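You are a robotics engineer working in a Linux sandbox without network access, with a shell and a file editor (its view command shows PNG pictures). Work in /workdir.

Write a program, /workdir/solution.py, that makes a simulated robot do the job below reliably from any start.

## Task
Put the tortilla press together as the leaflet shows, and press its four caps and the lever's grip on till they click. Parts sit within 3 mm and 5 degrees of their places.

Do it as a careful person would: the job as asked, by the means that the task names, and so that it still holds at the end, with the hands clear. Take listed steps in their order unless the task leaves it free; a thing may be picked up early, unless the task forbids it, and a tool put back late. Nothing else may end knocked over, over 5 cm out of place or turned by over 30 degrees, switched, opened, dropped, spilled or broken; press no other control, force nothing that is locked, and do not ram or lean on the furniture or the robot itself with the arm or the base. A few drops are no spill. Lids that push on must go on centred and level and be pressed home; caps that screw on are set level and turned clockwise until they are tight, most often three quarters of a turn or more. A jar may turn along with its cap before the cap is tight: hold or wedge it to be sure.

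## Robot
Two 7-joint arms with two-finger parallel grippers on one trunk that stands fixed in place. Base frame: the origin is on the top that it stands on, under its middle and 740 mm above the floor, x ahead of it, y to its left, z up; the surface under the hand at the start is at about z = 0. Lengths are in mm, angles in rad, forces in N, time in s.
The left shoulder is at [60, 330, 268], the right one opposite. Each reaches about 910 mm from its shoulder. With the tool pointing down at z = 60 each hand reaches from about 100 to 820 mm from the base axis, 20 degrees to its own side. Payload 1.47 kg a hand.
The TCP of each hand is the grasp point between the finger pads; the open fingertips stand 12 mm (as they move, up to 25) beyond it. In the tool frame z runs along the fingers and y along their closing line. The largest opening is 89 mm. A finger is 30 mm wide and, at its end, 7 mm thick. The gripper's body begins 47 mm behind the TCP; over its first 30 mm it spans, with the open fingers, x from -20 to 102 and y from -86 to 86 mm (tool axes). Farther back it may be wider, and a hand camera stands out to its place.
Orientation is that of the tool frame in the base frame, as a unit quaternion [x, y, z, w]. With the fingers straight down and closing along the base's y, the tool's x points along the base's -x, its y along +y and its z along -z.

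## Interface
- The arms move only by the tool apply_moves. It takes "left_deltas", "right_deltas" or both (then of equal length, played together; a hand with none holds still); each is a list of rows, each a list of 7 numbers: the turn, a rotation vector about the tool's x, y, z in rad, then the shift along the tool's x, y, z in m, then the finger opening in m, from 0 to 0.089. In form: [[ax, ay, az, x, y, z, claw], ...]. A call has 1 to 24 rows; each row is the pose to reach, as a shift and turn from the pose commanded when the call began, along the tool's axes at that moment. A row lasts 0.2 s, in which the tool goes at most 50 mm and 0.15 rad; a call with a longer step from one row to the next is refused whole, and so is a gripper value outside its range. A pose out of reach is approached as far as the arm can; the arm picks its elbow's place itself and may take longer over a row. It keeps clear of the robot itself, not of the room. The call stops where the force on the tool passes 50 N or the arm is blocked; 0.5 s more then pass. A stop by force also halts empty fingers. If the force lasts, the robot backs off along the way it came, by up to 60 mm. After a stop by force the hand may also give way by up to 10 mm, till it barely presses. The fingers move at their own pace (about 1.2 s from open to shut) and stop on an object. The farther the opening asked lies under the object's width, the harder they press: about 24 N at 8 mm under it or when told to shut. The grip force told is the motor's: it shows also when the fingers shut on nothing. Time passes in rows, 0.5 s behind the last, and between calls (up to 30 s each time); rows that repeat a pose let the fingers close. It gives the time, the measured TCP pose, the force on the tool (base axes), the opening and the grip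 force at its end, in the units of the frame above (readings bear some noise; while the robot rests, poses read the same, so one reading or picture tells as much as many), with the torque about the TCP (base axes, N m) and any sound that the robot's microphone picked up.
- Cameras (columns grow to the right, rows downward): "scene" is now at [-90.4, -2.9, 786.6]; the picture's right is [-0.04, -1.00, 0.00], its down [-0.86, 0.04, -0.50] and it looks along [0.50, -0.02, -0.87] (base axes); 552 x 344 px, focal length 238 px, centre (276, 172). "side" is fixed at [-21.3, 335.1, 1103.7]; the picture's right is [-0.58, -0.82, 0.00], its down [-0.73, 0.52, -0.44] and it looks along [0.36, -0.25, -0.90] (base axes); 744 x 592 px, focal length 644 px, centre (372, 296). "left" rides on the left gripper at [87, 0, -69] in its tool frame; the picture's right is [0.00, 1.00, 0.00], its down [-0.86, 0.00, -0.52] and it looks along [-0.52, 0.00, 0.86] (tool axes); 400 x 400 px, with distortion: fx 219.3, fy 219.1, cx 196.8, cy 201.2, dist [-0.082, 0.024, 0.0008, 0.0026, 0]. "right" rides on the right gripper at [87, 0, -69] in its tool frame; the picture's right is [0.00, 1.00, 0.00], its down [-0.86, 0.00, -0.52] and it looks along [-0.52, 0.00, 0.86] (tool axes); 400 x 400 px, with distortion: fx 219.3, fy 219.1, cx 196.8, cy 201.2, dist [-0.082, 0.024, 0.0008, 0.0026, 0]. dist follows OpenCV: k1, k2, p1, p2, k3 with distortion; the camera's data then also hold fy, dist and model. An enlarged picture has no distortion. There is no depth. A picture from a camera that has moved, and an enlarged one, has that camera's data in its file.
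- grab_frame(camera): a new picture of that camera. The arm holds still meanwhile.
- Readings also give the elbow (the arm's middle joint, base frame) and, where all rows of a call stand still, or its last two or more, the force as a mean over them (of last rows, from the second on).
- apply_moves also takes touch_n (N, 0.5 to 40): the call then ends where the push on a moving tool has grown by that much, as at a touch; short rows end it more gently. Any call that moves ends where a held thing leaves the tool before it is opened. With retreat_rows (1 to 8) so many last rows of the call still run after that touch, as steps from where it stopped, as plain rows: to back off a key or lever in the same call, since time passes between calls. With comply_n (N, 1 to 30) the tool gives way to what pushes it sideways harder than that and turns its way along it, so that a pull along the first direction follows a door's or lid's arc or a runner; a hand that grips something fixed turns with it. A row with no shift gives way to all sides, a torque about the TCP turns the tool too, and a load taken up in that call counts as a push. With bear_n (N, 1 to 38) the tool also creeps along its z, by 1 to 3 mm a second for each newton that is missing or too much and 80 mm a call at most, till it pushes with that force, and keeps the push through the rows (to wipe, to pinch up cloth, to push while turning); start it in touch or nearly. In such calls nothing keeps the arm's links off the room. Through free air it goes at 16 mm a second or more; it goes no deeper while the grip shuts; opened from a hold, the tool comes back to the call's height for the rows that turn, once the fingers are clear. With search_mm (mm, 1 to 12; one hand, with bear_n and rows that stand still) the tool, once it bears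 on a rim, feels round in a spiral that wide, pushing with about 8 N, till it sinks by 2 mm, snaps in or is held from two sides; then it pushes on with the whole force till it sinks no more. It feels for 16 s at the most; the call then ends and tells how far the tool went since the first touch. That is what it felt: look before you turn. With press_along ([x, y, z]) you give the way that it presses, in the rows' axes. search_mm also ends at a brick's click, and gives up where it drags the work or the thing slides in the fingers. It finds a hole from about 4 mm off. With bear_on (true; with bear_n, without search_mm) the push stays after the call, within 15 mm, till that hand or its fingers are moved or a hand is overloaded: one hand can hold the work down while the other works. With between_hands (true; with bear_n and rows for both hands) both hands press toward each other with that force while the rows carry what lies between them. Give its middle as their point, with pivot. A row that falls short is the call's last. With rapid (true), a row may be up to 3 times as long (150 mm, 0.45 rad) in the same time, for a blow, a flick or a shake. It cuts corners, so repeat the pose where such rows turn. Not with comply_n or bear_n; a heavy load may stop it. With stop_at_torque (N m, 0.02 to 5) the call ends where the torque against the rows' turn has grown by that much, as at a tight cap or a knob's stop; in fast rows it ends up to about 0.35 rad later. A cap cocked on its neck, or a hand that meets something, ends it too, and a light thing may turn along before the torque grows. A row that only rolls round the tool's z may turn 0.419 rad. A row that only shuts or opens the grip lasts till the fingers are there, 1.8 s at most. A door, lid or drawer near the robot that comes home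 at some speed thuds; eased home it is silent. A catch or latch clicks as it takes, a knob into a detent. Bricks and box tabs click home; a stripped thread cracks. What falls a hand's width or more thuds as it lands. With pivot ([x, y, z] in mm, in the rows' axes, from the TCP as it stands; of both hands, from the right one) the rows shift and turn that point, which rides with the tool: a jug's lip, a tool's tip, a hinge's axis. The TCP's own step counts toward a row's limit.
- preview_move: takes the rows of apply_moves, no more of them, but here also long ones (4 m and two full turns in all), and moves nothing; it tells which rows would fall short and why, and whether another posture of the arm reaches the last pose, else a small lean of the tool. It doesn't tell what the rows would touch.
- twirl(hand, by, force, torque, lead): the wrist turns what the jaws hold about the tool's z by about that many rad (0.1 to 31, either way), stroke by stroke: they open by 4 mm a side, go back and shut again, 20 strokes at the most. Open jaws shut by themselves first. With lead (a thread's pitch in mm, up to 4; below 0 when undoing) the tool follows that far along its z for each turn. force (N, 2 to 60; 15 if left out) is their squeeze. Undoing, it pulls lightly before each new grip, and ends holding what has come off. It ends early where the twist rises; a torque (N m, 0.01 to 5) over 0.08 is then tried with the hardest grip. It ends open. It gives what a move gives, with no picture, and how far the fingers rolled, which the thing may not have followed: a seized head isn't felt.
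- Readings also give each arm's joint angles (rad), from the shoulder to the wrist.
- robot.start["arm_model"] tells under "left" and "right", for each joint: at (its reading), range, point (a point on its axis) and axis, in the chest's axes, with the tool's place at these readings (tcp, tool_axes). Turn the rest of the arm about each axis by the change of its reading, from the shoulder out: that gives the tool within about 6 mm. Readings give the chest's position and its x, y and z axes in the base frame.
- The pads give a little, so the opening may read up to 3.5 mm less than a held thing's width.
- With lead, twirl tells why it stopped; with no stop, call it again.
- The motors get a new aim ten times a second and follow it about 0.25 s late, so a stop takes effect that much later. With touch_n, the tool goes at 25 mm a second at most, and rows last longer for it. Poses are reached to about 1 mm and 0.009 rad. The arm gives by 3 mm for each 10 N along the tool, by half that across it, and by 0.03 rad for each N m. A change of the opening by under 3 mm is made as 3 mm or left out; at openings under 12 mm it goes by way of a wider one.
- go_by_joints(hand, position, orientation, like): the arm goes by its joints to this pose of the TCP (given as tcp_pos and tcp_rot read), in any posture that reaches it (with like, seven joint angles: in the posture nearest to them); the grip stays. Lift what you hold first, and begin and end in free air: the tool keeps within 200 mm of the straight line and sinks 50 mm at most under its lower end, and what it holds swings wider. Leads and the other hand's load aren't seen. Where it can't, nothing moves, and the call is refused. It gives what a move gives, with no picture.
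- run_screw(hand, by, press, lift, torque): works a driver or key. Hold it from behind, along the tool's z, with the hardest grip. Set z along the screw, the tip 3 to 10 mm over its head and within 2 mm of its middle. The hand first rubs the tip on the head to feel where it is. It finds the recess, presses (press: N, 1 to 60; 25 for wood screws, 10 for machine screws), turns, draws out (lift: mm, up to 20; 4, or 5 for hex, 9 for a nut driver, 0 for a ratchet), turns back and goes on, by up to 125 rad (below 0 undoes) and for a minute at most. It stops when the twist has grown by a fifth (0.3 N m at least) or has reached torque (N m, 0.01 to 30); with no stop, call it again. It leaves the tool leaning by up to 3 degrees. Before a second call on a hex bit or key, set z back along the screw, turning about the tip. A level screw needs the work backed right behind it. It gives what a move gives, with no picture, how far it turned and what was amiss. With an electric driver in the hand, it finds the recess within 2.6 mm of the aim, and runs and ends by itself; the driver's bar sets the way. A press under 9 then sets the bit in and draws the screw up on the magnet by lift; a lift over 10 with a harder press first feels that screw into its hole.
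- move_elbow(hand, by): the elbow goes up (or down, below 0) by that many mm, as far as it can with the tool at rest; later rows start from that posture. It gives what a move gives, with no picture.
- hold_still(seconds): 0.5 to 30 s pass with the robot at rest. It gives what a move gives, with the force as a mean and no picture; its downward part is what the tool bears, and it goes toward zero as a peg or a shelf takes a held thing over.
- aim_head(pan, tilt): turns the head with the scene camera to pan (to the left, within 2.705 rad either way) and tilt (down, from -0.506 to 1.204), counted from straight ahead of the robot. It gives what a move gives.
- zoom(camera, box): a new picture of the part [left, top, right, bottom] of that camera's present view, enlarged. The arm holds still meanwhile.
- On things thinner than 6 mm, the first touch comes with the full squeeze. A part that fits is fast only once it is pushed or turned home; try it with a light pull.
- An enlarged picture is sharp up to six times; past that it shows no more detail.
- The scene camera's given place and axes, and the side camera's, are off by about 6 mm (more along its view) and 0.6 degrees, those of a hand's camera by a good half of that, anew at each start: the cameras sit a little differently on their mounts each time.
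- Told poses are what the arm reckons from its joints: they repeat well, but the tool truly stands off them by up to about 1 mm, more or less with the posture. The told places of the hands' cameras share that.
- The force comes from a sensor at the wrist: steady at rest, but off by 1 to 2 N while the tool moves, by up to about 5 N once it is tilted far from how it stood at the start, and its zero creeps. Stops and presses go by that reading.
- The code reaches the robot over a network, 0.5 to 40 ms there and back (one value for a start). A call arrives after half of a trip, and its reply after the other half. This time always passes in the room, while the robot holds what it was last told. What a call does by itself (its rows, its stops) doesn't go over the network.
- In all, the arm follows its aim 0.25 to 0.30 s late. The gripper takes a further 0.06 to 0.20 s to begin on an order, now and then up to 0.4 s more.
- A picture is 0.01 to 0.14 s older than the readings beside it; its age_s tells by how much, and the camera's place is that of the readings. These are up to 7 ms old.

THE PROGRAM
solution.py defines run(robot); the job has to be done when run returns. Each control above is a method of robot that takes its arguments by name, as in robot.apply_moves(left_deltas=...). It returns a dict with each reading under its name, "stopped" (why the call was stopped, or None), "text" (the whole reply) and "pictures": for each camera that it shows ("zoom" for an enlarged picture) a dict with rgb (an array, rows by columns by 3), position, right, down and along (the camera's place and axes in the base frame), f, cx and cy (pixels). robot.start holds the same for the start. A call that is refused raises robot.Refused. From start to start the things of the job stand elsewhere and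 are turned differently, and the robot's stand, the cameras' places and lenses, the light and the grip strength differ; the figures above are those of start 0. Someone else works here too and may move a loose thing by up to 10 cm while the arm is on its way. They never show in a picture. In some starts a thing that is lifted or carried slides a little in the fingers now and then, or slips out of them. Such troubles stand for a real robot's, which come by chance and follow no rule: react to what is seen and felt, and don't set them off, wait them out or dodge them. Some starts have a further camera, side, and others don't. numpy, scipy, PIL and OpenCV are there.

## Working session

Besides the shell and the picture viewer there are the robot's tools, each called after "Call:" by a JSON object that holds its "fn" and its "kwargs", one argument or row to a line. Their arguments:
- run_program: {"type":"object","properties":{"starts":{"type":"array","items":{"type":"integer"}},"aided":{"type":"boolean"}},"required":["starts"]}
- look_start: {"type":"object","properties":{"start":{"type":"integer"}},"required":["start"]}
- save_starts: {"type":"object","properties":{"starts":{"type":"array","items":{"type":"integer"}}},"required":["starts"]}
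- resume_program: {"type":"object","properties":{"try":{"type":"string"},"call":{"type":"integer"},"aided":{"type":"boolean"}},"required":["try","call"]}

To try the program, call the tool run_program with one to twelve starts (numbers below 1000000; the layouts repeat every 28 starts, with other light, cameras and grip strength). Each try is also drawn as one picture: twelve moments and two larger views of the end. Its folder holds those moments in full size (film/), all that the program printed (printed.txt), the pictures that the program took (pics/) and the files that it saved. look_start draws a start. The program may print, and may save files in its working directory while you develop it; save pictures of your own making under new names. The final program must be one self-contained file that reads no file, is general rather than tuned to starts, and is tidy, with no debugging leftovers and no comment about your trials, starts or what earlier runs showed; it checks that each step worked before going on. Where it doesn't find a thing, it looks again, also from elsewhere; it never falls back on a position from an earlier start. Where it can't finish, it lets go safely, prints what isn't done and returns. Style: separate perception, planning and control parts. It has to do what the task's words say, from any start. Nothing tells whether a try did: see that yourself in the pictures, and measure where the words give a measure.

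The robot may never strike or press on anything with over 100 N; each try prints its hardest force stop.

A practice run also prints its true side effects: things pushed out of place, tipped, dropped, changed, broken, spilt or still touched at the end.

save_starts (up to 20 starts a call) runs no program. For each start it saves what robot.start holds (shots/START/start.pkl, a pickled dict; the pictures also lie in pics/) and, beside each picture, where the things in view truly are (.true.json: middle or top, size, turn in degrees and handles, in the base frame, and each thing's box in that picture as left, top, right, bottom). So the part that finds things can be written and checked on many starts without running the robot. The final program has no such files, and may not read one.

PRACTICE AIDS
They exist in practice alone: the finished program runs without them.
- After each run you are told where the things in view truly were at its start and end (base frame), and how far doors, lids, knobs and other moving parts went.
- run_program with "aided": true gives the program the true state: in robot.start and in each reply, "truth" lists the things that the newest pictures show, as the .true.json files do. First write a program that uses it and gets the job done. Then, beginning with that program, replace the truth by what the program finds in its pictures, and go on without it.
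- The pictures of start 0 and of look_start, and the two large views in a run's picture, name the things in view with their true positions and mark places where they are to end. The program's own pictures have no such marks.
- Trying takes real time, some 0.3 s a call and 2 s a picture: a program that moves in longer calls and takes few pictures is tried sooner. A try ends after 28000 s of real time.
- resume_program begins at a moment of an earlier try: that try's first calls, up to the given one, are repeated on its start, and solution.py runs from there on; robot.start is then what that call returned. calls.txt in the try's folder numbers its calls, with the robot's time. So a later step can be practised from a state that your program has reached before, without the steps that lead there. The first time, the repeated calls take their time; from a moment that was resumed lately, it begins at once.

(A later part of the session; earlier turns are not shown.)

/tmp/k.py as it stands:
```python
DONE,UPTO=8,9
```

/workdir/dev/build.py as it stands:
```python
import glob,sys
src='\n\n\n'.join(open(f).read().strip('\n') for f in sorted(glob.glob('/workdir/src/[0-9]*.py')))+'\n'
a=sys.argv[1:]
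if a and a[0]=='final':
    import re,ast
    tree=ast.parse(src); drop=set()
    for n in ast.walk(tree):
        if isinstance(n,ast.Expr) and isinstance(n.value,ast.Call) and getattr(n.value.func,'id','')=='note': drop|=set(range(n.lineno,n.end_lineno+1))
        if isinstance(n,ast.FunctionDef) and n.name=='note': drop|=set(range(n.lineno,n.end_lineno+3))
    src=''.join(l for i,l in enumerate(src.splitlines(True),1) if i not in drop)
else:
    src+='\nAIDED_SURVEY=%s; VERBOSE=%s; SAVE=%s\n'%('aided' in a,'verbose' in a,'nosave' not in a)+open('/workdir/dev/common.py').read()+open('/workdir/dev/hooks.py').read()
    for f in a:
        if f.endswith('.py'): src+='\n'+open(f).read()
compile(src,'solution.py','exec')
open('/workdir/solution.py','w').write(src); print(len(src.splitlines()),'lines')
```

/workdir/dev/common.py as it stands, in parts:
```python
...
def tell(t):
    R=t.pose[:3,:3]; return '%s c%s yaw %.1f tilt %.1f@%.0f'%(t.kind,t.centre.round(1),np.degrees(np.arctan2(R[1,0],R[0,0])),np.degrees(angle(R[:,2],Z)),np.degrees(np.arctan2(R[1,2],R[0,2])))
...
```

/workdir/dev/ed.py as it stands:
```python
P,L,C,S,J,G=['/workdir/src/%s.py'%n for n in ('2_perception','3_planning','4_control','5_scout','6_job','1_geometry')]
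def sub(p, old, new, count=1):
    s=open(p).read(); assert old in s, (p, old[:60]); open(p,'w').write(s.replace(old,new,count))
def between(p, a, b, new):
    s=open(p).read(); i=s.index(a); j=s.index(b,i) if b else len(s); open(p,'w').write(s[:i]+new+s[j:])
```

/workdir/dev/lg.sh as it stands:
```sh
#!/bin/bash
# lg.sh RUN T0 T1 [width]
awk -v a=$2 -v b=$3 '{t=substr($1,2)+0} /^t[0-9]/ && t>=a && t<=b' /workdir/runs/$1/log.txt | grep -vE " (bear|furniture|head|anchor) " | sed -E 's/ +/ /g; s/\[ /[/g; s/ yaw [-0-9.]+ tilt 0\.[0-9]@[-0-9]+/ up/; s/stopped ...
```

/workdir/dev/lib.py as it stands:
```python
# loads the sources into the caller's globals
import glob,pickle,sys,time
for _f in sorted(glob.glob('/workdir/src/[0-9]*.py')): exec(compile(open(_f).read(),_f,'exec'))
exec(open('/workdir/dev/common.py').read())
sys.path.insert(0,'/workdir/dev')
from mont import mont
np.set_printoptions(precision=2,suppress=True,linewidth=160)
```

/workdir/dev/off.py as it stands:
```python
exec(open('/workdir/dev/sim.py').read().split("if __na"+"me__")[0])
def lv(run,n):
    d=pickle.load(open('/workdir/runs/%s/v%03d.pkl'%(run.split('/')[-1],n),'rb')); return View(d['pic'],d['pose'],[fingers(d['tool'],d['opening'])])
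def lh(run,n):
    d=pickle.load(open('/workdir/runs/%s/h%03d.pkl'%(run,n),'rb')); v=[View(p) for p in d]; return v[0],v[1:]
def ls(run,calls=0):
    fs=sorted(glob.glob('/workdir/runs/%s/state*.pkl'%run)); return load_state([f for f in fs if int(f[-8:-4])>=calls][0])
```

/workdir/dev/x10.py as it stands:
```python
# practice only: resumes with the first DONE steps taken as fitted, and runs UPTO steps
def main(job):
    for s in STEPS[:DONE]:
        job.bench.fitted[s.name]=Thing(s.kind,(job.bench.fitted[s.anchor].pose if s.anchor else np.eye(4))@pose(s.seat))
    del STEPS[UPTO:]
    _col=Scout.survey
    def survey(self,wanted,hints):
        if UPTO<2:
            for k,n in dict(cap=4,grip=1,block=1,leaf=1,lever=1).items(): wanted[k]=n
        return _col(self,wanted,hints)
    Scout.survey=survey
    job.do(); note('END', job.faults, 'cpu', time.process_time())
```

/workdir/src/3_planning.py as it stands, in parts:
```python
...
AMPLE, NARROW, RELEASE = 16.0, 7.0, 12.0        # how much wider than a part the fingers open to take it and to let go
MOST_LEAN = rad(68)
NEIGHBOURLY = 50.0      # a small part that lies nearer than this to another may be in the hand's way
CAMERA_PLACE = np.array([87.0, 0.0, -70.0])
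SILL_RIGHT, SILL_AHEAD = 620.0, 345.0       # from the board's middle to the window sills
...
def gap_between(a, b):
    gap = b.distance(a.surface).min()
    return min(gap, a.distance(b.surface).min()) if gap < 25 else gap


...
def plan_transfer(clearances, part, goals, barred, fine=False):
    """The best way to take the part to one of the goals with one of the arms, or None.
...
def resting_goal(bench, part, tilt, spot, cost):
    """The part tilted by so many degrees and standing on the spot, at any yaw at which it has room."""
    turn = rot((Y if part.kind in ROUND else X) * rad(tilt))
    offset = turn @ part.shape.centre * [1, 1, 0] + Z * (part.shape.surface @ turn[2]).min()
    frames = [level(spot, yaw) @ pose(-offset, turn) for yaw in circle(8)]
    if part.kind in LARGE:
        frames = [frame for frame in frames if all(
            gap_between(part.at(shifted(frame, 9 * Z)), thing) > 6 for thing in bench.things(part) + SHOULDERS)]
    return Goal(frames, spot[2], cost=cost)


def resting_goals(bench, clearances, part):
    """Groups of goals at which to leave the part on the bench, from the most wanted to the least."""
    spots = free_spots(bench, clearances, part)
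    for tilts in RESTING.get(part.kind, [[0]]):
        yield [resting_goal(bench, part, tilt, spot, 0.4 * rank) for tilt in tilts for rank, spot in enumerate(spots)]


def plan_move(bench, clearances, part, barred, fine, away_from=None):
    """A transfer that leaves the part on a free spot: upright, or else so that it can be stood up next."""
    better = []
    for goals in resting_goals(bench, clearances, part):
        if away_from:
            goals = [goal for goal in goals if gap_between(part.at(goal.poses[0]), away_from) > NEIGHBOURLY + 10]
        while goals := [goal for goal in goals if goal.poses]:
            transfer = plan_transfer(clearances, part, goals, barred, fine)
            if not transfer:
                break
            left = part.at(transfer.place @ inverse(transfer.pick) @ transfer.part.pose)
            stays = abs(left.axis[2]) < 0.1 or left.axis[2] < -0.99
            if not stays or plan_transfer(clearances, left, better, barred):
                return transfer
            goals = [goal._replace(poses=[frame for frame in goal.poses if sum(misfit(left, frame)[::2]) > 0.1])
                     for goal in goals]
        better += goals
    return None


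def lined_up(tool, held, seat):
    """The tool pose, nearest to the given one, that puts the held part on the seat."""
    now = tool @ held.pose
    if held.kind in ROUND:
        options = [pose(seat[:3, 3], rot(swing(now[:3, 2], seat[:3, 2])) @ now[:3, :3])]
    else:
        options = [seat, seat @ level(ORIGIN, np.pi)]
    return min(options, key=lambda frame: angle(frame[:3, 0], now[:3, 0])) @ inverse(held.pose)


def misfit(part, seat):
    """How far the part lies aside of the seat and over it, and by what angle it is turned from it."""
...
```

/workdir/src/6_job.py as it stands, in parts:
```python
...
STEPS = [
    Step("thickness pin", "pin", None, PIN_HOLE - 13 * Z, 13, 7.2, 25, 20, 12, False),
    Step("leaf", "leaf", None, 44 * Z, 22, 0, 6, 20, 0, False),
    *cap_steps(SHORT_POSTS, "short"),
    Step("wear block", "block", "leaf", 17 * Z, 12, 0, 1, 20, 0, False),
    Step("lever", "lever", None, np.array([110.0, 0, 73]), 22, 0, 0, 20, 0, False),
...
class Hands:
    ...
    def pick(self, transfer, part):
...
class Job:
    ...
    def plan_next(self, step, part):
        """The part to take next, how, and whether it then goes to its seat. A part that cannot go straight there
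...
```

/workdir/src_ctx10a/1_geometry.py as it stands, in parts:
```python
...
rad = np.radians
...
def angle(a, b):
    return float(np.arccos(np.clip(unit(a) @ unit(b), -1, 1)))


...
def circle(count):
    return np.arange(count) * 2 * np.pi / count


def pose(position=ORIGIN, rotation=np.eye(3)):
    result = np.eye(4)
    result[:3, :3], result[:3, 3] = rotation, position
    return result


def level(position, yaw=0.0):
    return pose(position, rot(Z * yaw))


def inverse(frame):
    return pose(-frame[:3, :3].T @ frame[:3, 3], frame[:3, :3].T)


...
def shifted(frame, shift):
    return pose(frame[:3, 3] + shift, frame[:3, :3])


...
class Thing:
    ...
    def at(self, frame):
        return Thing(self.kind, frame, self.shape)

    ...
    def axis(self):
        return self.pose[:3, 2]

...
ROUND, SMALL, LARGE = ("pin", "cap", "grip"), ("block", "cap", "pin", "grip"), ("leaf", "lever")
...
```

```bash
cd /workdir; echo "DONE,UPTO=2,3" > /tmp/k.py; python dev/build.py /tmp/k.py dev/x10.py; sed -n 462,472p runs/042_start208/calls.txt
```

```text
2455 lines
462 759.4 s go_by_joints
463 760.5 s hold_still
464 760.5 s zoom
465 769.9 s go_by_joints
466 770.9 s hold_still
467 770.9 s zoom
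468 776.7 s go_by_joints
469 777.8 s hold_still
470 777.8 s zoom
471 785.5 s go_by_joints
472 786.6 s aim_head
```

Call:
{"fn": "resume_program", "kwargs": {
  "try": "042_start208",
  "call": 471,
  "aided": true
}}

```text
start 208: the program ran to its end; ended at 1338 s after 391 calls; force stops 0; side effects: none; picture: runs/043_start208/film.png
truly, at the start (base frame, mm): press base middle [372.0, 80.0, 61.0], turned -90.0 degrees; thickness pin middle [204.0, -220.0, 8.0], turned -40.0 degrees; press leaf middle [383.0, 318.0, 31.0], turned 0.0 degrees; wear block middle [323.0, -241.0, 11.0], turned -166.0 degrees; press lever middle [369.0, -120.0, 36.0], turned 0.0 degrees; post cap middle [147.0, -134.0, 7.0], turned -25.0 degrees; post cap middle [202.0, 165.0, 19.0], turned 167.0 degrees; post cap middle [154.0, -13.0, 7.0], turned 81.0 degrees; post cap middle [171.0, 230.0, 7.0], turned 118.0 degrees; lever grip middle [403.0, -248.0, 16.0], turned -4.0 degrees; leaflet middle [632.0, 311.0, 133.0], turned -90.0 degrees; press board middle [352.0, 92.0, 14.0], turned -90.0 degrees
truly, at the end (base frame, mm): press base middle [372.0, 80.0, 61.0], turned -90.0 degrees; thickness pin middle [372.0, -4.0, 43.0], turned 80.0 degrees; press leaf middle [374.0, 90.0, 65.0], turned -90.0 degrees; wear block middle [323.0, -241.0, 11.0], turned -166.0 degrees; press lever middle [368.0, -115.0, 36.0], turned 8.0 degrees; post cap middle [147.0, -134.0, 7.0], turned -25.0 degrees; post cap middle [373.0, -156.0, 28.0], turned -91.0 degrees; post cap middle [451.0, -240.0, 7.0], turned -4.0 degrees; post cap middle [412.0, 185.0, 76.0], turned -114.0 degrees; lever grip middle [403.0, -248.0, 16.0], turned -4.0 degrees
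t987 c128 v21 fingers did not get hold of cap
t1106 c219 v32 fingers did not get hold of cap
t1245 c313 v45 fingers did not get hold of cap
The press is put together.
```

```bash
cd /workdir; bash dev/lg.sh 043_start208 780 1340 175 | grep -vE " (spot|large|follow|calibrate|STEP)" | head -60;  tail -n +65 /tmp/r2a.txt | grep -E "DRAG|NONE|LOOP"; wc -l /tmp/r2a.txt
```

```text
t863 c60 v14 examine [cap c[318.9 153.1 49.1] yaw -0.0 tilt 179.6@-110 sh 0.90 sc 236]
t863 c60 v14 slow plan 64.03
t863 c60 v14 plan None None False
t863 c60 v14 drag ('left', array([-15., 26., 0.]), np.float64(0.0))
t904 c68 v14 dragged [-14.3 25.7 -1.6] [0.3 1.5 5. ]
t925 c86 v16 examine [cap c[308. 172.5 49. ] yaw 0.0 tilt 179.5@-20 sh 0.89 sc 229]
t925 c86 v16 plan cap c[308. 172.5 49. ] yaw 0.0 tilt 179.5@-20 cost 0.9 left pick [307.9 172.6 68.4] lean 0 place [231.6 -87.8 38.5] lean 0 open 38 False
t933 c93 v17 before pick [cap c[307.6 172.5 49. ] yaw -152.2 tilt 179.5@-20 sh 0.93 sc 130] [-0.4 0. 0. ]
t939 c96 v17 picked 30.40 [0.3 0. 0.1][0.1 -0. -0.1]
t950 c105 v18 hold [cap c[231.2 -87.7 49. ] yaw -179.9 tilt 179.8@103 sh 0.95 sc 97] [0.1 0.2 -0.1][-0. -0.1 -0. ]
t955 c107 v18 lowered True 0.13 [0. 0.7 1.2]
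t971 c117 v20 examine [cap c[231.1 -88. 18.8] yaw -179.9 tilt 179.8@131 sh 0.92 sc 259]
t971 c117 v20 plan cap c[231.1 -88. 18.8] yaw -179.9 tilt 179.8@131 cost -0.1 right pick [231.2 -88. 38.3] lean 0 place [231.6 -87.8 38.5] lean 0 open 47 False
t981 c125 v21 before pick [cap c[230.6 -87.8 18.9] yaw 82.2 tilt 179.8@137 sh 0.95 sc 137] [-0.5 0.2 0. ]
t987 c128 v21 picked 20.90 [0.1 0.1 0.3][-0.2 0.1 -0.1]
t987 c128 v21 SETBACK the fingers did not get hold of the cap
t1005 c147 v23 examine [cap c[252.9 -21.8 18.9] yaw 0.0 tilt 179.7@148 sh 0.94 sc 267]
t1005 c147 v23 plan cap c[252.9 -21.8 18.9] yaw 0.0 tilt 179.7@148 cost 0.9 right pick [253. -21.8 38.4] lean 0 place [231.6 -87.8 38.5] lean 0 open 38 False
t1014 c154 v24 before pick [cap c[253. -21.4 18.9] yaw 48.1 tilt 179.7@151 sh 0.92 sc 128] [0.1 0.3 0. ]
t1019 c157 v24 picked 30.70 [0.3 0.2 -0.5][-0.1 -0. -0.1]
t1029 c165 v25 hold [cap c[231.6 -88.2 49.9] yaw 134.9 tilt 179.6@162 sh 0.87 sc 87] [0.3 -0. -0.3][-0.1 0.2 0. ]
t1034 c167 v25 lowered True -0.66 [0.1 -0.4 0.4]
t1045 c177 v27 examine [cap c[231.6 -87.8 18.9] yaw -0.0 tilt 179.7@-93 sh 0.93 sc 263]
t1045 c177 v27 plan cap c[231.6 -87.8 18.9] yaw -0.0 tilt 179.7@-93 cost -0.1 right pick [231.6 -87.7 38.3] lean 0 place [231.6 -87.8 38.5] lean 0 open 47 False
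t1054 c185 v28 before pick [cap c[232. -87.9 18.9] yaw -5.1 tilt 179.7@-94 sh 0.94 sc 133] [0.4 -0.1 -0. ]
t1060 c188 v28 picked 30.70 [0.3 -0.1 -0. ][-0. -0. -0.1]
t1071 c196 v29 hold [cap c[231.7 -88.3 49.2] yaw 134.9 tilt 179.7@-77 sh 0.87 sc 89] [0.2 0. -0.2][0.1 0. -0. ]
t1075 c198 v29 lowered True 0.08 [0.4 -0.3 0.2]
t1086 c208 v31 examine [cap c[232.5 -87.7 19.1] yaw 134.9 tilt 179.8@-92 sh 0.92 sc 259]
t1086 c208 v31 plan cap c[232.5 -87.7 19.1] yaw 134.9 tilt 179.8@-92 cost 12.3 left pick [246.1 -94.3 39.1] lean 60 place [245.7 -101.9 42.6] lean 30 open 47 False
t1102 c216 v32 before pick [cap c[232.7 -87.8 19.2] yaw 153.9 tilt 179.8@-97 sh 0.93 sc 131] [0.2 -0.1 0. ]
t1106 c219 v32 picked 47.30 [8.1 -5.5 19.7][-0.7 0.2 -0.2]
t1106 c219 v32 SETBACK the fingers did not get hold of the cap
t1124 c236 v34 examine [cap c[232.4 -88. 18.8] yaw 0.0 tilt 179.6@149 sh 0.92 sc 261]
t1124 c236 v34 plan cap c[232.4 -88. 18.8] yaw 0.0 tilt 179.6@149 cost 0.2 right pick [232.5 -88. 38.3] lean 0 place [371.6 -167.9 38.5] lean 0 open 47 False
t1137 c244 v35 before pick [cap c[232.2 -87.9 18.9] yaw 117.4 tilt 179.7@151 sh 0.93 sc 131] [-0.2 0.1 0. ]
t1142 c247 v35 picked 30.70 [-0. 0.1 0.1][-0.1 -0. -0.1]
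t1151 c255 v36 hold [cap c[371.5 -168. 48.6] yaw 45.1 tilt 179.6@-155 sh 0.90 sc 94] [0.2 -0. -0. ][-0. -0.6 -0. ]
t1156 c257 v36 lowered True 0.17 [0.4 0.1 -0.5]
t1166 c267 v38 examine [cap c[371.5 -167.7 19.2] yaw -0.0 tilt 179.8@-147 sh 0.92 sc 260]
t1166 c267 v38 plan cap c[371.5 -167.7 19.2] yaw -0.0 tilt 179.8@-147 cost 10.6 left pick [382.5 -157.2 39. ] lean 60 place [351.6 -167.9 42.6] lean 30 open 47 False
t1181 c274 v39 before pick [cap c[371.6 -168.3 19.2] yaw -136.5 tilt 179.8@-146 sh 0.90 sc 123] [0.2 -0.6 0. ]
t1186 c277 v39 picked 30.70 [1.1 -0.4 1.3][0.3 -0.4 0.2]
t1201 c285 v40 hold [cap c[372.4 -168.1 56.3] yaw 68.6 tilt 89.9@-0 sh 0.92 sc 102] [0.3 0.3 0.1][0.1 -0.6 0.1]
t1205 c287 v40 lowered True 0.11 [0.5 0.5 0.4]
t1220 c297 v42 examine [cap c[372.5 -155.8 27.6] yaw 179.7 tilt 90.3@-1 sh 0.91 sc 168]
t1232 c303 v44 examine ends [cap c[372.6 -155.8 27.5] yaw -176.6 tilt 90.0@-1 sh 0.90 sc 376]
t1232 c303 v44 plan cap c[372.6 -155.8 27.5] yaw -176.6 tilt 90.0@-1 cost 1.7 right pick [380.6 -155.9 42.8] lean 30 place [367.9 -164.3 44.4] lean 15 open 47 False
t1240 c310 v45 before pick [cap c[372.3 -155.5 27.5] yaw -0.7 tilt 90.0@-1 sh 0.96 sc 92] [-0.2 0.3 0. ]
t1245 c313 v45 picked 46.40 [2. -0.1 8.2][-0.2 -0. 0. ]
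t1245 c313 v45 SETBACK the fingers did not get hold of the cap
t1265 c336 v47 examine [cap c[170.7 230.2 7.3] up sh 0.96 sc 183]
t1265 c336 v47 plan cap c[170.7 230.2 7.3] up cost 6.0 right pick [170.9 230.2 30.8] lean 30 place [411.6 185.3 99.8] lean 30 open 47 True
t1275 c344 v48 before pick [cap c[170.7 230.2 7.3] up sh 0.96 sc 79] [0. -0.1 -0. ]
t1281 c347 v48 picked 30.70 [-0.4 0.3 -0. ][0.1 -0.3 0. ]
t1292 c356 v49 hold [cap c[411.3 185.6 99.2] up sh 0.84 sc 53] [0. 0. 0.][0. 0. -0.]
t1296 c358 v49 lowered True 1.14 [0.4 -0.4 0. ]
t1309 c368 v49 touch True 0.86
t1324 c381 v49 ! apply_moves None {'heard': 'snap'}
t1334 c389 v51 examine [cap c[411.6 185.4 76.2] up sh 0.96 sc 183]
127 L14 thickness 90 at [471 -67  20] own [-67 103   8] DRAGr[-26. -15.] pin>l35/55 pin:r0/0 57s
148 L2 cap 1 on  180 at [365 -52  49] own [85 43 37] DRAGl[ 21. -21.] cap>l0/0 cap>l60/30 cap>r15/30 cap:l0/0 92s
150 /tmp/r2a.txt
```

```bash
cd /workdir; export OMP_NUM_THREADS=1 OPENBLAS_NUM_THREADS=1; cat > /tmp/e.py <<'E'
exec(open('/workdir/dev/ed.py').read())
between(L,'def plan_move(','def lined_up(','''def other_than(goals, part):
    """The goals without the poses at which the part would lie about as it does."""
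    goals = [goal._replace(poses=[frame for frame in goal.poses if np.dot(misfit(part, frame), (0.1, 0, 10)) > 1])
             for goal in goals]
    return [goal for goal in goals if goal.poses]


def plan_move(bench, clearances, part, barred, fine, away_from=None):
    """A transfer that leaves the part on a free spot: upright, or else so that it can be stood up next."""
    better, left = [], part
    for goals in resting_goals(bench, clearances, part):
        if away_from:
            goals = [goal for goal in goals if gap_between(part.at(goal.poses[0]), away_from) > NEIGHBOURLY + 10]
        while (goals := other_than(other_than(goals, part), left)) and (
                transfer := plan_transfer(clearances, part, goals, barred, fine)):
            left = part.at(shifted(transfer.place @ inverse(transfer.pick) @ transfer.part.pose, -SET_DOWN_GAP * Z))
            stays = abs(left.axis[2]) < 0.1 or left.axis[2] < -0.99
            if not stays or plan_transfer(clearances, left, better, barred):
                return transfer
        better += goals
    return None


''')
sub(L,'''    frames = [level(spot, yaw) @ pose(-offset, turn) for yaw in circle(8)]
    if part.kind in LARGE:
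        frames = [frame for frame in frames if all(
            gap_between(part.at(shifted(frame, 9 * Z)), thing) > 6''','''    frames = [level(spot + SET_DOWN_GAP * Z, yaw) @ pose(-offset, turn) for yaw in circle(8)]
    if part.kind in LARGE:
        frames = [frame for frame in frames if all(
            gap_between(part.at(shifted(frame, 7 * Z)), thing) > 6''')
sub(L,'''    """The part tilted by so many degrees and standing on the spot, at any''','''    """The part tilted by so many degrees and just over the spot, at any''')
sub(L,'''MOST_LEAN = rad(68)
''','''MOST_LEAN = rad(68)
SET_DOWN_GAP = 2.0      # a part may still be this far over the bench when the fingertips have come down on it
''')
E
python /tmp/e.py; cat > /tmp/a.py <<'E'
exec(open('/workdir/dev/off.py').read())
for st in (117,177,208):
    job=ls('043_start208',st); b=job.bench; step=STEPS[2]
    part=[t for t in b.loose if t.kind=='cap'][0]
    t0=time.time();taken,tr,s=job.plan_next(step,part)
    print(tell(part),tr and (taken.kind,s,round(tr.cost,1),tr.side,tr.opening,np.degrees(angle(tr.pick[:3,2],-Z)).round(),np.degrees(angle(tr.place[:3,2],-Z)).round(),tr.pick[:3,3].round(),tr.place[:3,3].round()), round(time.time()-t0))
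E
python /tmp/a.py; (python dev/sim.py 0 1 2 3 4 5 6 7 8 9 10 11 12 13 > /tmp/s1.txt & python dev/sim.py 14 15 16 17 18 19 20 21 22 23 24 25 26 27 > /tmp/s2.txt; wait); cat /tmp/s1.txt /tmp/s2.txt | sed -E 's/ P[lr0-9]+//g; s/ [a-z]+:[lr]-?[0-9]+\/0\/0//g' | cut -c1-200
```

```text
cap c[231.1 -88.   18.8] yaw -179.9 tilt 179.8@131 ('cap', False, np.float64(13.4), 'left', 47.0, np.float64(30.0), np.float64(60.0), array([237., -96.,  42.]), array([ 408., -232.,   27.])) 2
cap c[231.6 -87.8  18.9] yaw -0.0 tilt 179.7@-93 ('cap', False, np.float64(12.2), 'left', 47.0, np.float64(60.0), np.float64(30.0), array([243., -94.,  41.]), array([ 247., -103.,   42.])) 2
cap c[232.5 -87.7  19.1] yaw 134.9 tilt 179.8@-92 ('cap', False, np.float64(11.9), 'left', 47.0, np.float64(60.0), np.float64(30.0), array([244., -93.,  41.]), array([ 247., -103.,   42.])) 2
0 pin>l3/25/25(0@232,112) cap:l3/15/15 23s
1 cap:l3/15/15 cap:l3/15/15 15s
2 cap>r3/5/5(0@482,-298) pin>l13/50/40(0@162,142) cap:r7/30/30 56s
3 pin>l1/10/10(0@169,-120) cap:l4/15/15 18s
4 pin>l5/25/25(0@212,-148) cap:r6/30/30 cap:r7/30/30 23s
5 pin>l1/10/10(0@232,-88) cap:l3/15/15 19s
6 pin:NONE[ 180. -314.] cap:l7/30/30 gri>r9/15/60(15@372,282) 57s
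7 17s
8 18s
9 gri>r6/30/45(15@365,-301) 20s
10 21s
11 cap:l4/15/15 blo:r5/15/15 cap:r4/15/15 23s
12 pin>l4/10/10(90@232,-8) pin>r14/40/50(0@492,-8) cap:r6/30/30 cap:r3/15/15 gri>r11/30/60(0@412,-248) 34s
13 cap:l4/15/15 18s
14 cap:l3/15/15 cap:l3/15/15 gri:r10/60/30 18s
15 cap:r7/30/30 16s
16 pin>l2/15/15(0@171,-148) 17s
17 pin>r7/25/35(120@161,141) pin>r1/5/5(90@161,141) pin>l12/40/50(0@321,-179) cap:r4/15/15 cap:l4/15/15 NOROUTE-view NOROUTE-pick cap:l4/15/15 45s
18 pin>l2/20/20 NOROUTE-view(0@212,-78) cap:l7/30/30 gri>r12/15/60(15@492,-398) 31s
19 pin>l2/10/10(0@232,-148) cap>r11/60/30(90@232,132) cap>r14/30/60(0@292,332) gri:l10/60/30 28s
20 cap:l3/15/15 cap:l3/15/15 cap:l3/15/15 gri>r11/30/60(0@432,-248) 22s
21 pin>r2/25/25(0@208,-7) 19s
22 pin>l1/10/10(0@262,192) cap:l3/15/15 cap:l4/15/15 cap:r3/15/15 cap:r3/15/15 NOROUTE-view NOROUTE-pick 30s
23 pin>l1/5/5(0@232,-78) cap:l6/15/15 20s
24 cap:r7/30/30 20s
25 pin:r5/5/5 cap:l7/30/30 cap:l3/15/15 17s
26 cap:l3/15/15 22s
27 cap:r4/15/15 cap:r6/30/30 17s
```

```bash
cd /workdir; export OMP_NUM_THREADS=1 OPENBLAS_NUM_THREADS=1; cat > /tmp/e.py <<'E'
exec(open('/workdir/dev/ed.py').read())
sub(L,'''part.at(shifted(transfer.place @ inverse(transfer.pick) @ transfer.part.pose, -SET_DOWN_GAP * Z))''','''part.at(transfer.place @ inverse(transfer.pick) @ transfer.part.pose)''')
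sub(L,'''    frames = [level(spot + SET_DOWN_GAP * Z, yaw) @ pose(-offset, turn) for yaw in circle(8)]
''','''    gap = LAYING_GAP if part.kind == "cap" and abs(tilt) == 90 else 0.0
    frames = [level(spot + gap * Z, yaw) @ pose(-offset, turn) for yaw in circle(8)]
''')
sub(L,'shifted(frame, 7 * Z)), thing) > 6','shifted(frame, 9 * Z)), thing) > 6')
sub(L,'and just over the spot, at any','and standing on the spot, at any')
sub(L,'''SET_DOWN_GAP = 2.0      # a part may still be this far over the bench when the fingertips have come down on it''','''LAYING_GAP = 2.0        # a cap that is laid on its side may still be this high when the fingertips touch the bench''')
E
python /tmp/e.py; python /tmp/a.py; (python dev/sim.py 2 12 17 18 > /tmp/s1.txt & python dev/sim.py 9 19 20 22 > /tmp/s2.txt; wait); cat /tmp/s1.txt /tmp/s2.txt | sed -E 's/ P[lr0-9]+//g; s/ [a-z]+:[lr]-?[0-9]+\/0\/0//g' | cut -c1-200; grep -E "DRAG|NONE|LOOP" /tmp/r2a.txt; (python dev/r2.py 150 300 > /tmp/r2b.txt & python dev/r2.py 300 450 > /tmp/r2c.txt &) ; sleep 1
```

```text
cap c[231.1 -88.   18.8] yaw -179.9 tilt 179.8@131 ('cap', False, np.float64(13.4), 'left', 47.0, np.float64(30.0), np.float64(60.0), array([237., -96.,  42.]), array([ 408., -232.,   27.])) 3
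cap c[231.6 -87.8  18.9] yaw -0.0 tilt 179.7@-93 ('cap', False, np.float64(12.2), 'left', 47.0, np.float64(60.0), np.float64(30.0), array([243., -94.,  41.]), array([ 247., -103.,   42.])) 2
cap c[232.5 -87.7  19.1] yaw 134.9 tilt 179.8@-92 ('cap', False, np.float64(11.9), 'left', 47.0, np.float64(60.0), np.float64(30.0), array([244., -93.,  41.]), array([ 247., -103.,   42.])) 2
2 cap>r3/5/5(0@482,-298) pin>l13/50/40(0@162,142) cap:r7/30/30 51s
12 pin>l4/10/10(90@232,-8) pin>r14/40/50(0@492,-8) cap:r6/30/30 cap:r3/15/15 gri>r11/30/60(0@412,-248) 30s
17 pin>r8/20/40(120@161,141) pin>r1/5/5(90@161,141) pin>l13/40/50(0@321,-179) cap:r4/15/15 cap:l4/15/15 NOROUTE-view NOROUTE-pick cap:l4/15/15 47s
18 pin>l2/20/20 NOROUTE-view(0@212,-78) cap:l7/30/30 gri>r12/15/60(15@492,-398) 32s
9 gri>r6/30/45(15@365,-301) 23s
19 pin>l2/10/10(0@232,-148) cap>r11/60/30(90@232,132) cap>r3/30/15(45@232,132) gri:l10/60/30 27s
20 cap:l3/15/15 cap:l3/15/15 cap:l3/15/15 gri>r11/30/60(0@432,-248) 23s
22 pin>l1/10/10(0@262,192) cap:l3/15/15 cap:l4/15/15 cap:r3/15/15 cap:r3/15/15 NOROUTE-view NOROUTE-pick 37s
25 L14 thickness 90 at [376 -18  50] own [36 72 38] DRAGr[-21. -21.] pin>r0/0 pin>l40/50 pin:r0/0 56s
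61 L11 cap 2 on  180 at [619 318   7] own [-399  313   -5] NONE 18s
127 L14 thickness 90 at [471 -67  20] own [-67 103   8] DRAGr[-26. -15.] pin>l35/55 pin:r0/0 57s
148 L2 cap 1 on  180 at [365 -52  49] own [85 43 37] DRAGl[ 21. -21.] cap>l0/0 cap>l60/30 cap>r15/30 cap:l0/0 92s
```

```bash
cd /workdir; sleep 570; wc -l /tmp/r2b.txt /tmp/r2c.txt
```

```text
  116 /tmp/r2b.txt
   60 /tmp/r2c.txt
  176 total
```

```bash
sleep 420; wc -l /tmp/r2b.txt /tmp/r2c.txt; grep -hE "DRAG|NONE|LOOP" /tmp/r2b.txt /tmp/r2c.txt
```

```text
  150 /tmp/r2b.txt
  103 /tmp/r2c.txt
  253 total
173 L23 thickness 90 at [ 469 -107   20] own [140  97   8] DRAGl[21. 21.] pin>r50/40 pin:r0/0 69s
248 L14 cap 1 on  90 at [133 299  16] own [ 335 -192    4] NONE 37s
297 L5 thickness 180 at [323 -51  56] own [-66 -49  44] DRAGr[-15.  26.] pin>l15/45 pin>r0/0 pin>l35/55 pin:r0/0 154s
302 L22 cap 2 on  90 at [619  76  16] own [237  63   6] NONE 112s
360 L24 grip 0 at [567  55  18] own [ 98 129   8] DRAGr[-30.   0.] gri>l5/5 gri:r0/0 288s
380 L15 thickness 90 at [405 178  20] own [-146   33    8] DRAGr[35. 20.] pin>r0/0 pin>l50/40 pin:r0/0 74s
```

```bash
cd /workdir; pkill -f dev/r2.py; rm -rf runs/02[2-9]_*/fit*.jpg; python dev/build.py dev/x11.py; free -m | head -2
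```

```text
2474 lines
               total        used        free      shared  buff/cache   available
Mem:            3984         396        3398          13         445        3588
```

Call:
{"fn": "run_program", "kwargs": {
  "starts": [201,203,204,205,206,208,210,211],
  "aided": true
}}

```text
start 201: the program ran to its end; ended at 2018 s after 1193 calls; force stops 0; side effects: none; picture: runs/044_start201/film.png
truly, at the start (base frame, mm): press base middle [372.0, -120.0, 61.0], turned -90.0 degrees; thickness pin middle [157.0, -212.0, 14.0], turned -71.0 degrees; press leaf middle [383.0, 118.0, 31.0], turned 0.0 degrees; wear block middle [364.0, -465.0, 11.0], turned 14.0 degrees; press lever middle [369.0, -320.0, 36.0], turned 0.0 degrees; post cap middle [148.0, -116.0, 7.0], turned -70.0 degrees; post cap middle [239.0, 123.0, 19.0], turned -149.0 degrees; post cap middle [206.0, -195.0, 19.0], turned 90.0 degrees; post cap middle [166.0, -15.0, 7.0], turned 88.0 degrees; lever grip middle [315.0, -399.0, 30.0], turned 131.0 degrees; leaflet middle [622.0, 182.0, 133.0], turned -90.0 degrees; press board middle [352.0, -108.0, 14.0], turned -90.0 degrees
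truly, at the end (base frame, mm): press base middle [372.0, -120.0, 61.0], turned -90.0 degrees; thickness pin middle [372.0, -203.0, 43.0], turned 179.0 degrees; press leaf middle [372.0, -108.0, 65.0], turned -90.0 degrees; wear block middle [372.0, -117.0, 74.0], turned 90.0 degrees; press lever middle [369.0, -276.0, 28.0], turned 7.0 degrees; post cap middle [332.0, -15.0, 76.0], turned -101.0 degrees; post cap middle [370.0, 234.0, 16.0], turned 90.0 degrees; post cap middle [209.0, -157.0, 19.0], turned 98.0 degrees; post cap middle [412.0, -15.0, 76.0], turned 177.0 degrees; lever grip middle [315.0, -399.0, 30.0], turned 131.0 degrees
BUG INTER_LINEAR, borderMode=cv2.BORDER_REPLICATE)
           ~~~~~~~~~^^^^^^^^^^^^^^^^^^^^^^^^^^^^^^^^^^^^^^^^^^^^^^^^^^^^^^^^^^^^^^^^^^^^^^^^^^^^^^^^^^^^^^^^^^
cv2.error: OpenCV(4.12.0) /io/opencv/modules/imgproc/src/imgwarp.cpp:1703: error: (-215:Assertion failed) !_map1.empty() in function 'remap'


Not done: lever (there is no way to take the lever)
Not done: cap 1 on the tall posts (not begun)
Not done: cap 2 on the tall posts (not begun)
Not done: grip (not begun)

start 203: the program ran to its end; ended at 2759 s after 1774 calls; force stops 0; side effects: none; picture: runs/044_start203/film.png
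truly, at the start (base frame, mm): press base middle [372.0, -21.0, 61.0], turned -90.0 degrees; thickness pin middle [147.0, -57.0, 14.0], turned 123.0 degrees; press leaf middle [383.0, 218.0, 31.0], turned 0.0 degrees; wear block middle [466.0, -362.0, 11.0], turned 58.0 degrees; press lever middle [369.0, -220.0, 36.0], turned 0.0 degrees; post cap middle [184.0, 55.0, 15.0], turned 171.0 degrees; post cap middle [194.0, 148.0, 19.0], turned 87.0 degrees; post cap middle [195.0, -90.0, 19.0], turned 171.0 degrees; post cap middle [130.0, 16.0, 7.0], turned 35.0 degrees; lever grip middle [324.0, -325.0, 18.0], turned -110.0 degrees; leaflet middle [622.0, 282.0, 133.0], turned -90.0 degrees; press board middle [352.0, -8.0, 14.0], turned -90.0 degrees
truly, at the end (base frame, mm): press base middle [373.0, -20.0, 61.0], turned -90.0 degrees; press leaf middle [374.0, -9.0, 65.0], turned -90.0 degrees; wear block middle [374.0, -18.0, 74.0], turned 90.0 degrees; press lever middle [374.0, -9.0, 101.0], turned -90.0 degrees; post cap middle [333.0, 85.0, 76.0], turned 74.0 degrees; post cap middle [413.0, 85.0, 76.0], turned 148.0 degrees; post cap middle [403.0, -128.0, 108.0], turned 61.0 degrees; post cap middle [343.0, -128.0, 108.0], turned -11.0 degrees; lever grip middle [374.0, 103.0, 117.0], turned 134.0 degrees
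truly, parts that move: brown carton right top flap turns from 90 (shut) to 0 (open) degrees: -0 at the start, -0 to -0 on the way, -0 at the end; brown carton back top flap turns from 90 (shut) to 0 (open) degrees: 0 at the start, 0 to 0 on the way, 0 at the end; brown carton right wall turns from 90 (shut) to 0 (open) degrees: 2 at the start, 2 to 2 on the way, 2 at the end; brown carton back wall turns from 90 (shut) to 0 (open) degrees: 178 at the start, 178 to 178 on the way, 178 at the end; brown carton right bottom flap turns from 90 (shut) to 0 (open) degrees: -0 at the start, -0 to -0 on the way, -0 at the end; brown carton back bottom flap turns from 90 (shut) to 0 (open) degrees: 0 at the start, 0 to 0 on the way, 0 at the end
The press is put together.

start 204: the program ran to its end; ended at 1555 s after 863 calls; force stops 0; side effects: none; picture: runs/044_start204/film.png
truly, at the start (base frame, mm): press base middle [372.0, 30.0, 61.0], turned -90.0 degrees; thickness pin middle [172.0, -75.0, 14.0], turned -132.0 degrees; press leaf middle [383.0, 268.0, 31.0], turned 0.0 degrees; wear block middle [398.0, -326.0, 11.0], turned 100.0 degrees; press lever middle [369.0, -170.0, 36.0], turned 0.0 degrees; post cap middle [208.0, 203.0, 19.0], turned 135.0 degrees; post cap middle [253.0, 120.0, 19.0], turned 17.0 degrees; post cap middle [182.0, 52.0, 14.0], turned 143.0 degrees; post cap middle [176.0, -199.0, 13.0], turned 150.0 degrees; lever grip middle [510.0, -295.0, 18.0], turned 57.0 degrees; press board middle [352.0, 42.0, 14.0], turned -90.0 degrees; leaflet middle [633.0, 336.0, 133.0], turned -89.0 degrees
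truly, at the end (base frame, mm): press base middle [372.0, 30.0, 61.0], turned -90.0 degrees; press leaf middle [372.0, 41.0, 65.0], turned -90.0 degrees; wear block middle [372.0, 33.0, 74.0], turned -90.0 degrees; press lever middle [367.0, -128.0, 28.0], turned 2.0 degrees; post cap middle [332.0, 135.0, 76.0], turned 7.0 degrees; post cap middle [412.0, 135.0, 76.0], turned -36.0 degrees; post cap middle [182.0, 52.0, 14.0], turned 144.0 degrees; post cap middle [176.0, -199.0, 13.0], turned 150.0 degrees; lever grip middle [510.0, -295.0, 18.0], turned 57.0 degrees
Not done: lever (there is no way to take the lever)
Not done: cap 1 on the tall posts (not begun)
Not done: cap 2 on the tall posts (not begun)
Not done: grip (not begun)

start 205: the program ran to its end; ended at 752 s after 388 calls; force stops 0; side effects: none; picture: runs/044_start205/film.png
truly, at the start (base frame, mm): press base middle [365.0, -54.0, 61.0], turned -90.0 degrees; thickness pin middle [257.0, -348.0, 14.0], turned -36.0 degrees; press leaf middle [377.0, 185.0, 31.0], turned 0.0 degrees; wear block middle [444.0, -361.0, 19.0], turned -104.0 degrees; press lever middle [361.0, -253.0, 36.0], turned 0.0 degrees; post cap middle [210.0, -15.0, 19.0], turned 143.0 degrees; post cap middle [139.0, -4.0, 7.0], turned -17.0 degrees; post cap middle [133.0, -62.0, 7.0], turned 13.0 degrees; post cap middle [239.0, -79.0, 19.0], turned -14.0 degrees; lever grip middle [544.0, -119.0, 15.0], turned -92.0 degrees; press board middle [345.0, -41.0, 14.0], turned -90.0 degrees; leaflet middle [629.0, 237.0, 133.0], turned -92.0 degrees
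truly, at the end (base frame, mm): press base middle [364.0, -54.0, 61.0], turned -91.0 degrees; thickness pin middle [362.0, -136.0, 43.0], turned -153.0 degrees; press leaf middle [377.0, 185.0, 31.0], turned 0.0 degrees; wear block middle [444.0, -361.0, 19.0], turned -104.0 degrees; press lever middle [361.0, -253.0, 36.0], turned 0.0 degrees; post cap middle [210.0, -15.0, 19.0], turned 143.0 degrees; post cap middle [139.0, -4.0, 7.0], turned -17.0 degrees; post cap middle [133.0, -62.0, 7.0], turned 13.0 degrees; post cap middle [239.0, -79.0, 19.0], turned -14.0 degrees; lever grip middle [544.0, -119.0, 15.0], turned -92.0 degrees
Not done: thickness pin (there is no way to take the pin)
Not done: leaf (not begun)
Not done: cap 1 on the short posts (not begun)
Not done: cap 2 on the short posts (not begun)
Not done: wear block (not begun)
Not done: lever (not begun)
Not done: cap 1 on the tall posts (not begun)
Not done: cap 2 on the tall posts (not begun)
Not done: grip (not begun)

start 206: the program ran to its end; ended at 2970 s after 1698 calls; force stops 0; side effects: none; picture: runs/044_start206/film.png
truly, at the start (base frame, mm): press base middle [372.0, 79.0, 61.0], turned -90.0 degrees; thickness pin middle [162.0, -188.0, 14.0], turned -123.0 degrees; press leaf middle [383.0, 318.0, 31.0], turned 0.0 degrees; wear block middle [504.0, 43.0, 23.0], turned 58.0 degrees; press lever middle [369.0, -120.0, 36.0], turned 0.0 degrees; post cap middle [176.0, 120.0, 7.0], turned -113.0 degrees; post cap middle [147.0, 63.0, 7.0], turned -145.0 degrees; post cap middle [165.0, -35.0, 7.0], turned 134.0 degrees; post cap middle [230.0, -43.0, 19.0], turned 139.0 degrees; lever grip middle [465.0, -229.0, 18.0], turned 84.0 degrees;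 press board middle [352.0, 92.0, 14.0], turned -90.0 degrees; leaflet middle [631.0, 395.0, 133.0], turned -91.0 degrees
truly, at the end (base frame, mm): press base middle [372.0, 79.0, 61.0], turned -90.0 degrees; press leaf middle [373.0, 91.0, 65.0], turned -90.0 degrees; wear block middle [374.0, 81.0, 74.0], turned -90.0 degrees; press lever middle [369.0, -120.0, 36.0], turned 0.0 degrees; post cap middle [412.0, 185.0, 76.0], turned 132.0 degrees; post cap middle [332.0, 185.0, 76.0], turned 129.0 degrees; post cap middle [165.0, -35.0, 7.0], turned 134.0 degrees; post cap middle [230.0, -43.0, 19.0], turned 139.0 degrees; lever grip middle [465.0, -229.0, 18.0], turned 84.0 degrees
Not done: wear block (the block is not to be seen)
Not done: lever (not begun)
Not done: cap 1 on the tall posts (not begun)
Not done: cap 2 on the tall posts (not begun)
Not done: grip (not begun)

start 208: the program ran to its end; ended at 2252 s after 1487 calls; force stops 0; side effects: none; picture: runs/044_start208/film.png
truly, at the start (base frame, mm): press base middle [372.0, 80.0, 61.0], turned -90.0 degrees; thickness pin middle [204.0, -220.0, 8.0], turned -40.0 degrees; press leaf middle [383.0, 318.0, 31.0], turned 0.0 degrees; wear block middle [323.0, -241.0, 11.0], turned -166.0 degrees; press lever middle [369.0, -120.0, 36.0], turned 0.0 degrees; post cap middle [147.0, -134.0, 7.0], turned -25.0 degrees; post cap middle [202.0, 165.0, 19.0], turned 167.0 degrees; post cap middle [154.0, -13.0, 7.0], turned 81.0 degrees; post cap middle [171.0, 230.0, 7.0], turned 118.0 degrees; lever grip middle [403.0, -248.0, 16.0], turned -4.0 degrees; leaflet middle [632.0, 311.0, 133.0], turned -90.0 degrees; press board middle [352.0, 92.0, 14.0], turned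 -90.0 degrees
truly, at the end (base frame, mm): press base middle [373.0, 80.0, 61.0], turned -90.0 degrees; press leaf middle [375.0, 91.0, 65.0], turned -89.0 degrees; wear block middle [375.0, 82.0, 74.0], turned -90.0 degrees; press lever middle [373.0, 91.0, 101.0], turned -90.0 degrees; post cap middle [343.0, -28.0, 108.0], turned -78.0 degrees; post cap middle [403.0, -28.0, 108.0], turned -35.0 degrees; post cap middle [332.0, 185.0, 76.0], turned 71.0 degrees; post cap middle [412.0, 185.0, 76.0], turned -92.0 degrees; lever grip middle [373.0, 203.0, 117.0], turned -75.0 degrees
The press is put together.

start 210: the program ran to its end; ended at 2211 s after 1443 calls; force stops 0; side effects: none; picture: runs/044_start210/film.png
truly, at the start (base frame, mm): press base middle [423.0, 47.0, 61.0], turned 169.0 degrees; thickness pin middle [298.0, -227.0, 14.0], turned -78.0 degrees; press leaf middle [383.0, 318.0, 31.0], turned 0.0 degrees; wear block middle [475.0, -270.0, 11.0], turned -68.0 degrees; press lever middle [369.0, -120.0, 36.0], turned 0.0 degrees; post cap middle [206.0, 99.0, 19.0], turned 103.0 degrees; post cap middle [218.0, 278.0, 19.0], turned 109.0 degrees; post cap middle [137.0, -215.0, 7.0], turned -46.0 degrees; post cap middle [181.0, -145.0, 14.0], turned 169.0 degrees; lever grip middle [378.0, -248.0, 16.0], turned 179.0 degrees; press board middle [352.0, 92.0, 14.0], turned -90.0 degrees; leaflet middle [622.0, 382.0, 133.0], turned -90.0 degrees
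truly, at the end (base frame, mm): press base middle [423.0, 46.0, 61.0], turned 169.0 degrees; press leaf middle [435.0, 44.0, 65.0], turned 168.0 degrees; wear block middle [427.0, 46.0, 74.0], turned 168.0 degrees; press lever middle [434.0, 44.0, 101.0], turned 169.0 degrees; post cap middle [519.0, -14.0, 76.0], turned 122.0 degrees; post cap middle [535.0, 65.0, 76.0], turned 62.0 degrees; post cap middle [324.0, 97.0, 108.0], turned 53.0 degrees; post cap middle [312.0, 38.0, 108.0], turned -19.0 degrees; lever grip middle [544.0, 23.0, 117.0], turned 115.0 degrees
The press is put together.

start 211: the program ran to its end; ended at 1984 s after 1306 calls; force stops 0; side effects: none; picture: runs/044_start211/film.png
truly, at the start (base frame, mm): press base middle [372.0, 30.0, 61.0], turned -90.0 degrees; thickness pin middle [216.0, -176.0, 26.0], turned -122.0 degrees; press leaf middle [383.0, 268.0, 31.0], turned 0.0 degrees; wear block middle [424.0, -250.0, 23.0], turned 173.0 degrees; press lever middle [369.0, -170.0, 36.0], turned 0.0 degrees; post cap middle [147.0, 52.0, 7.0], turned 146.0 degrees; post cap middle [145.0, -96.0, 7.0], turned 59.0 degrees; post cap middle [168.0, -182.0, 7.0], turned -11.0 degrees; post cap middle [133.0, -254.0, 7.0], turned -12.0 degrees; lever grip middle [498.0, -23.0, 30.0], turned -140.0 degrees; leaflet middle [628.0, 333.0, 133.0], turned -91.0 degrees; press board middle [352.0, 42.0, 14.0], turned -90.0 degrees
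truly, at the end (base frame, mm): press base middle [372.0, 30.0, 61.0], turned -90.0 degrees; press leaf middle [372.0, 42.0, 65.0], turned -90.0 degrees; wear block middle [373.0, 33.0, 74.0], turned -90.0 degrees; press lever middle [373.0, 40.0, 101.0], turned -90.0 degrees; post cap middle [412.0, 135.0, 76.0], turned 6.0 degrees; post cap middle [332.0, 135.0, 76.0], turned -147.0 degrees; post cap middle [403.0, -78.0, 108.0], turned 57.0 degrees; post cap middle [343.0, -78.0, 108.0], turned 33.0 degrees; lever grip middle [373.0, 152.0, 117.0], turned 1.0 degrees
The press is put together.
```

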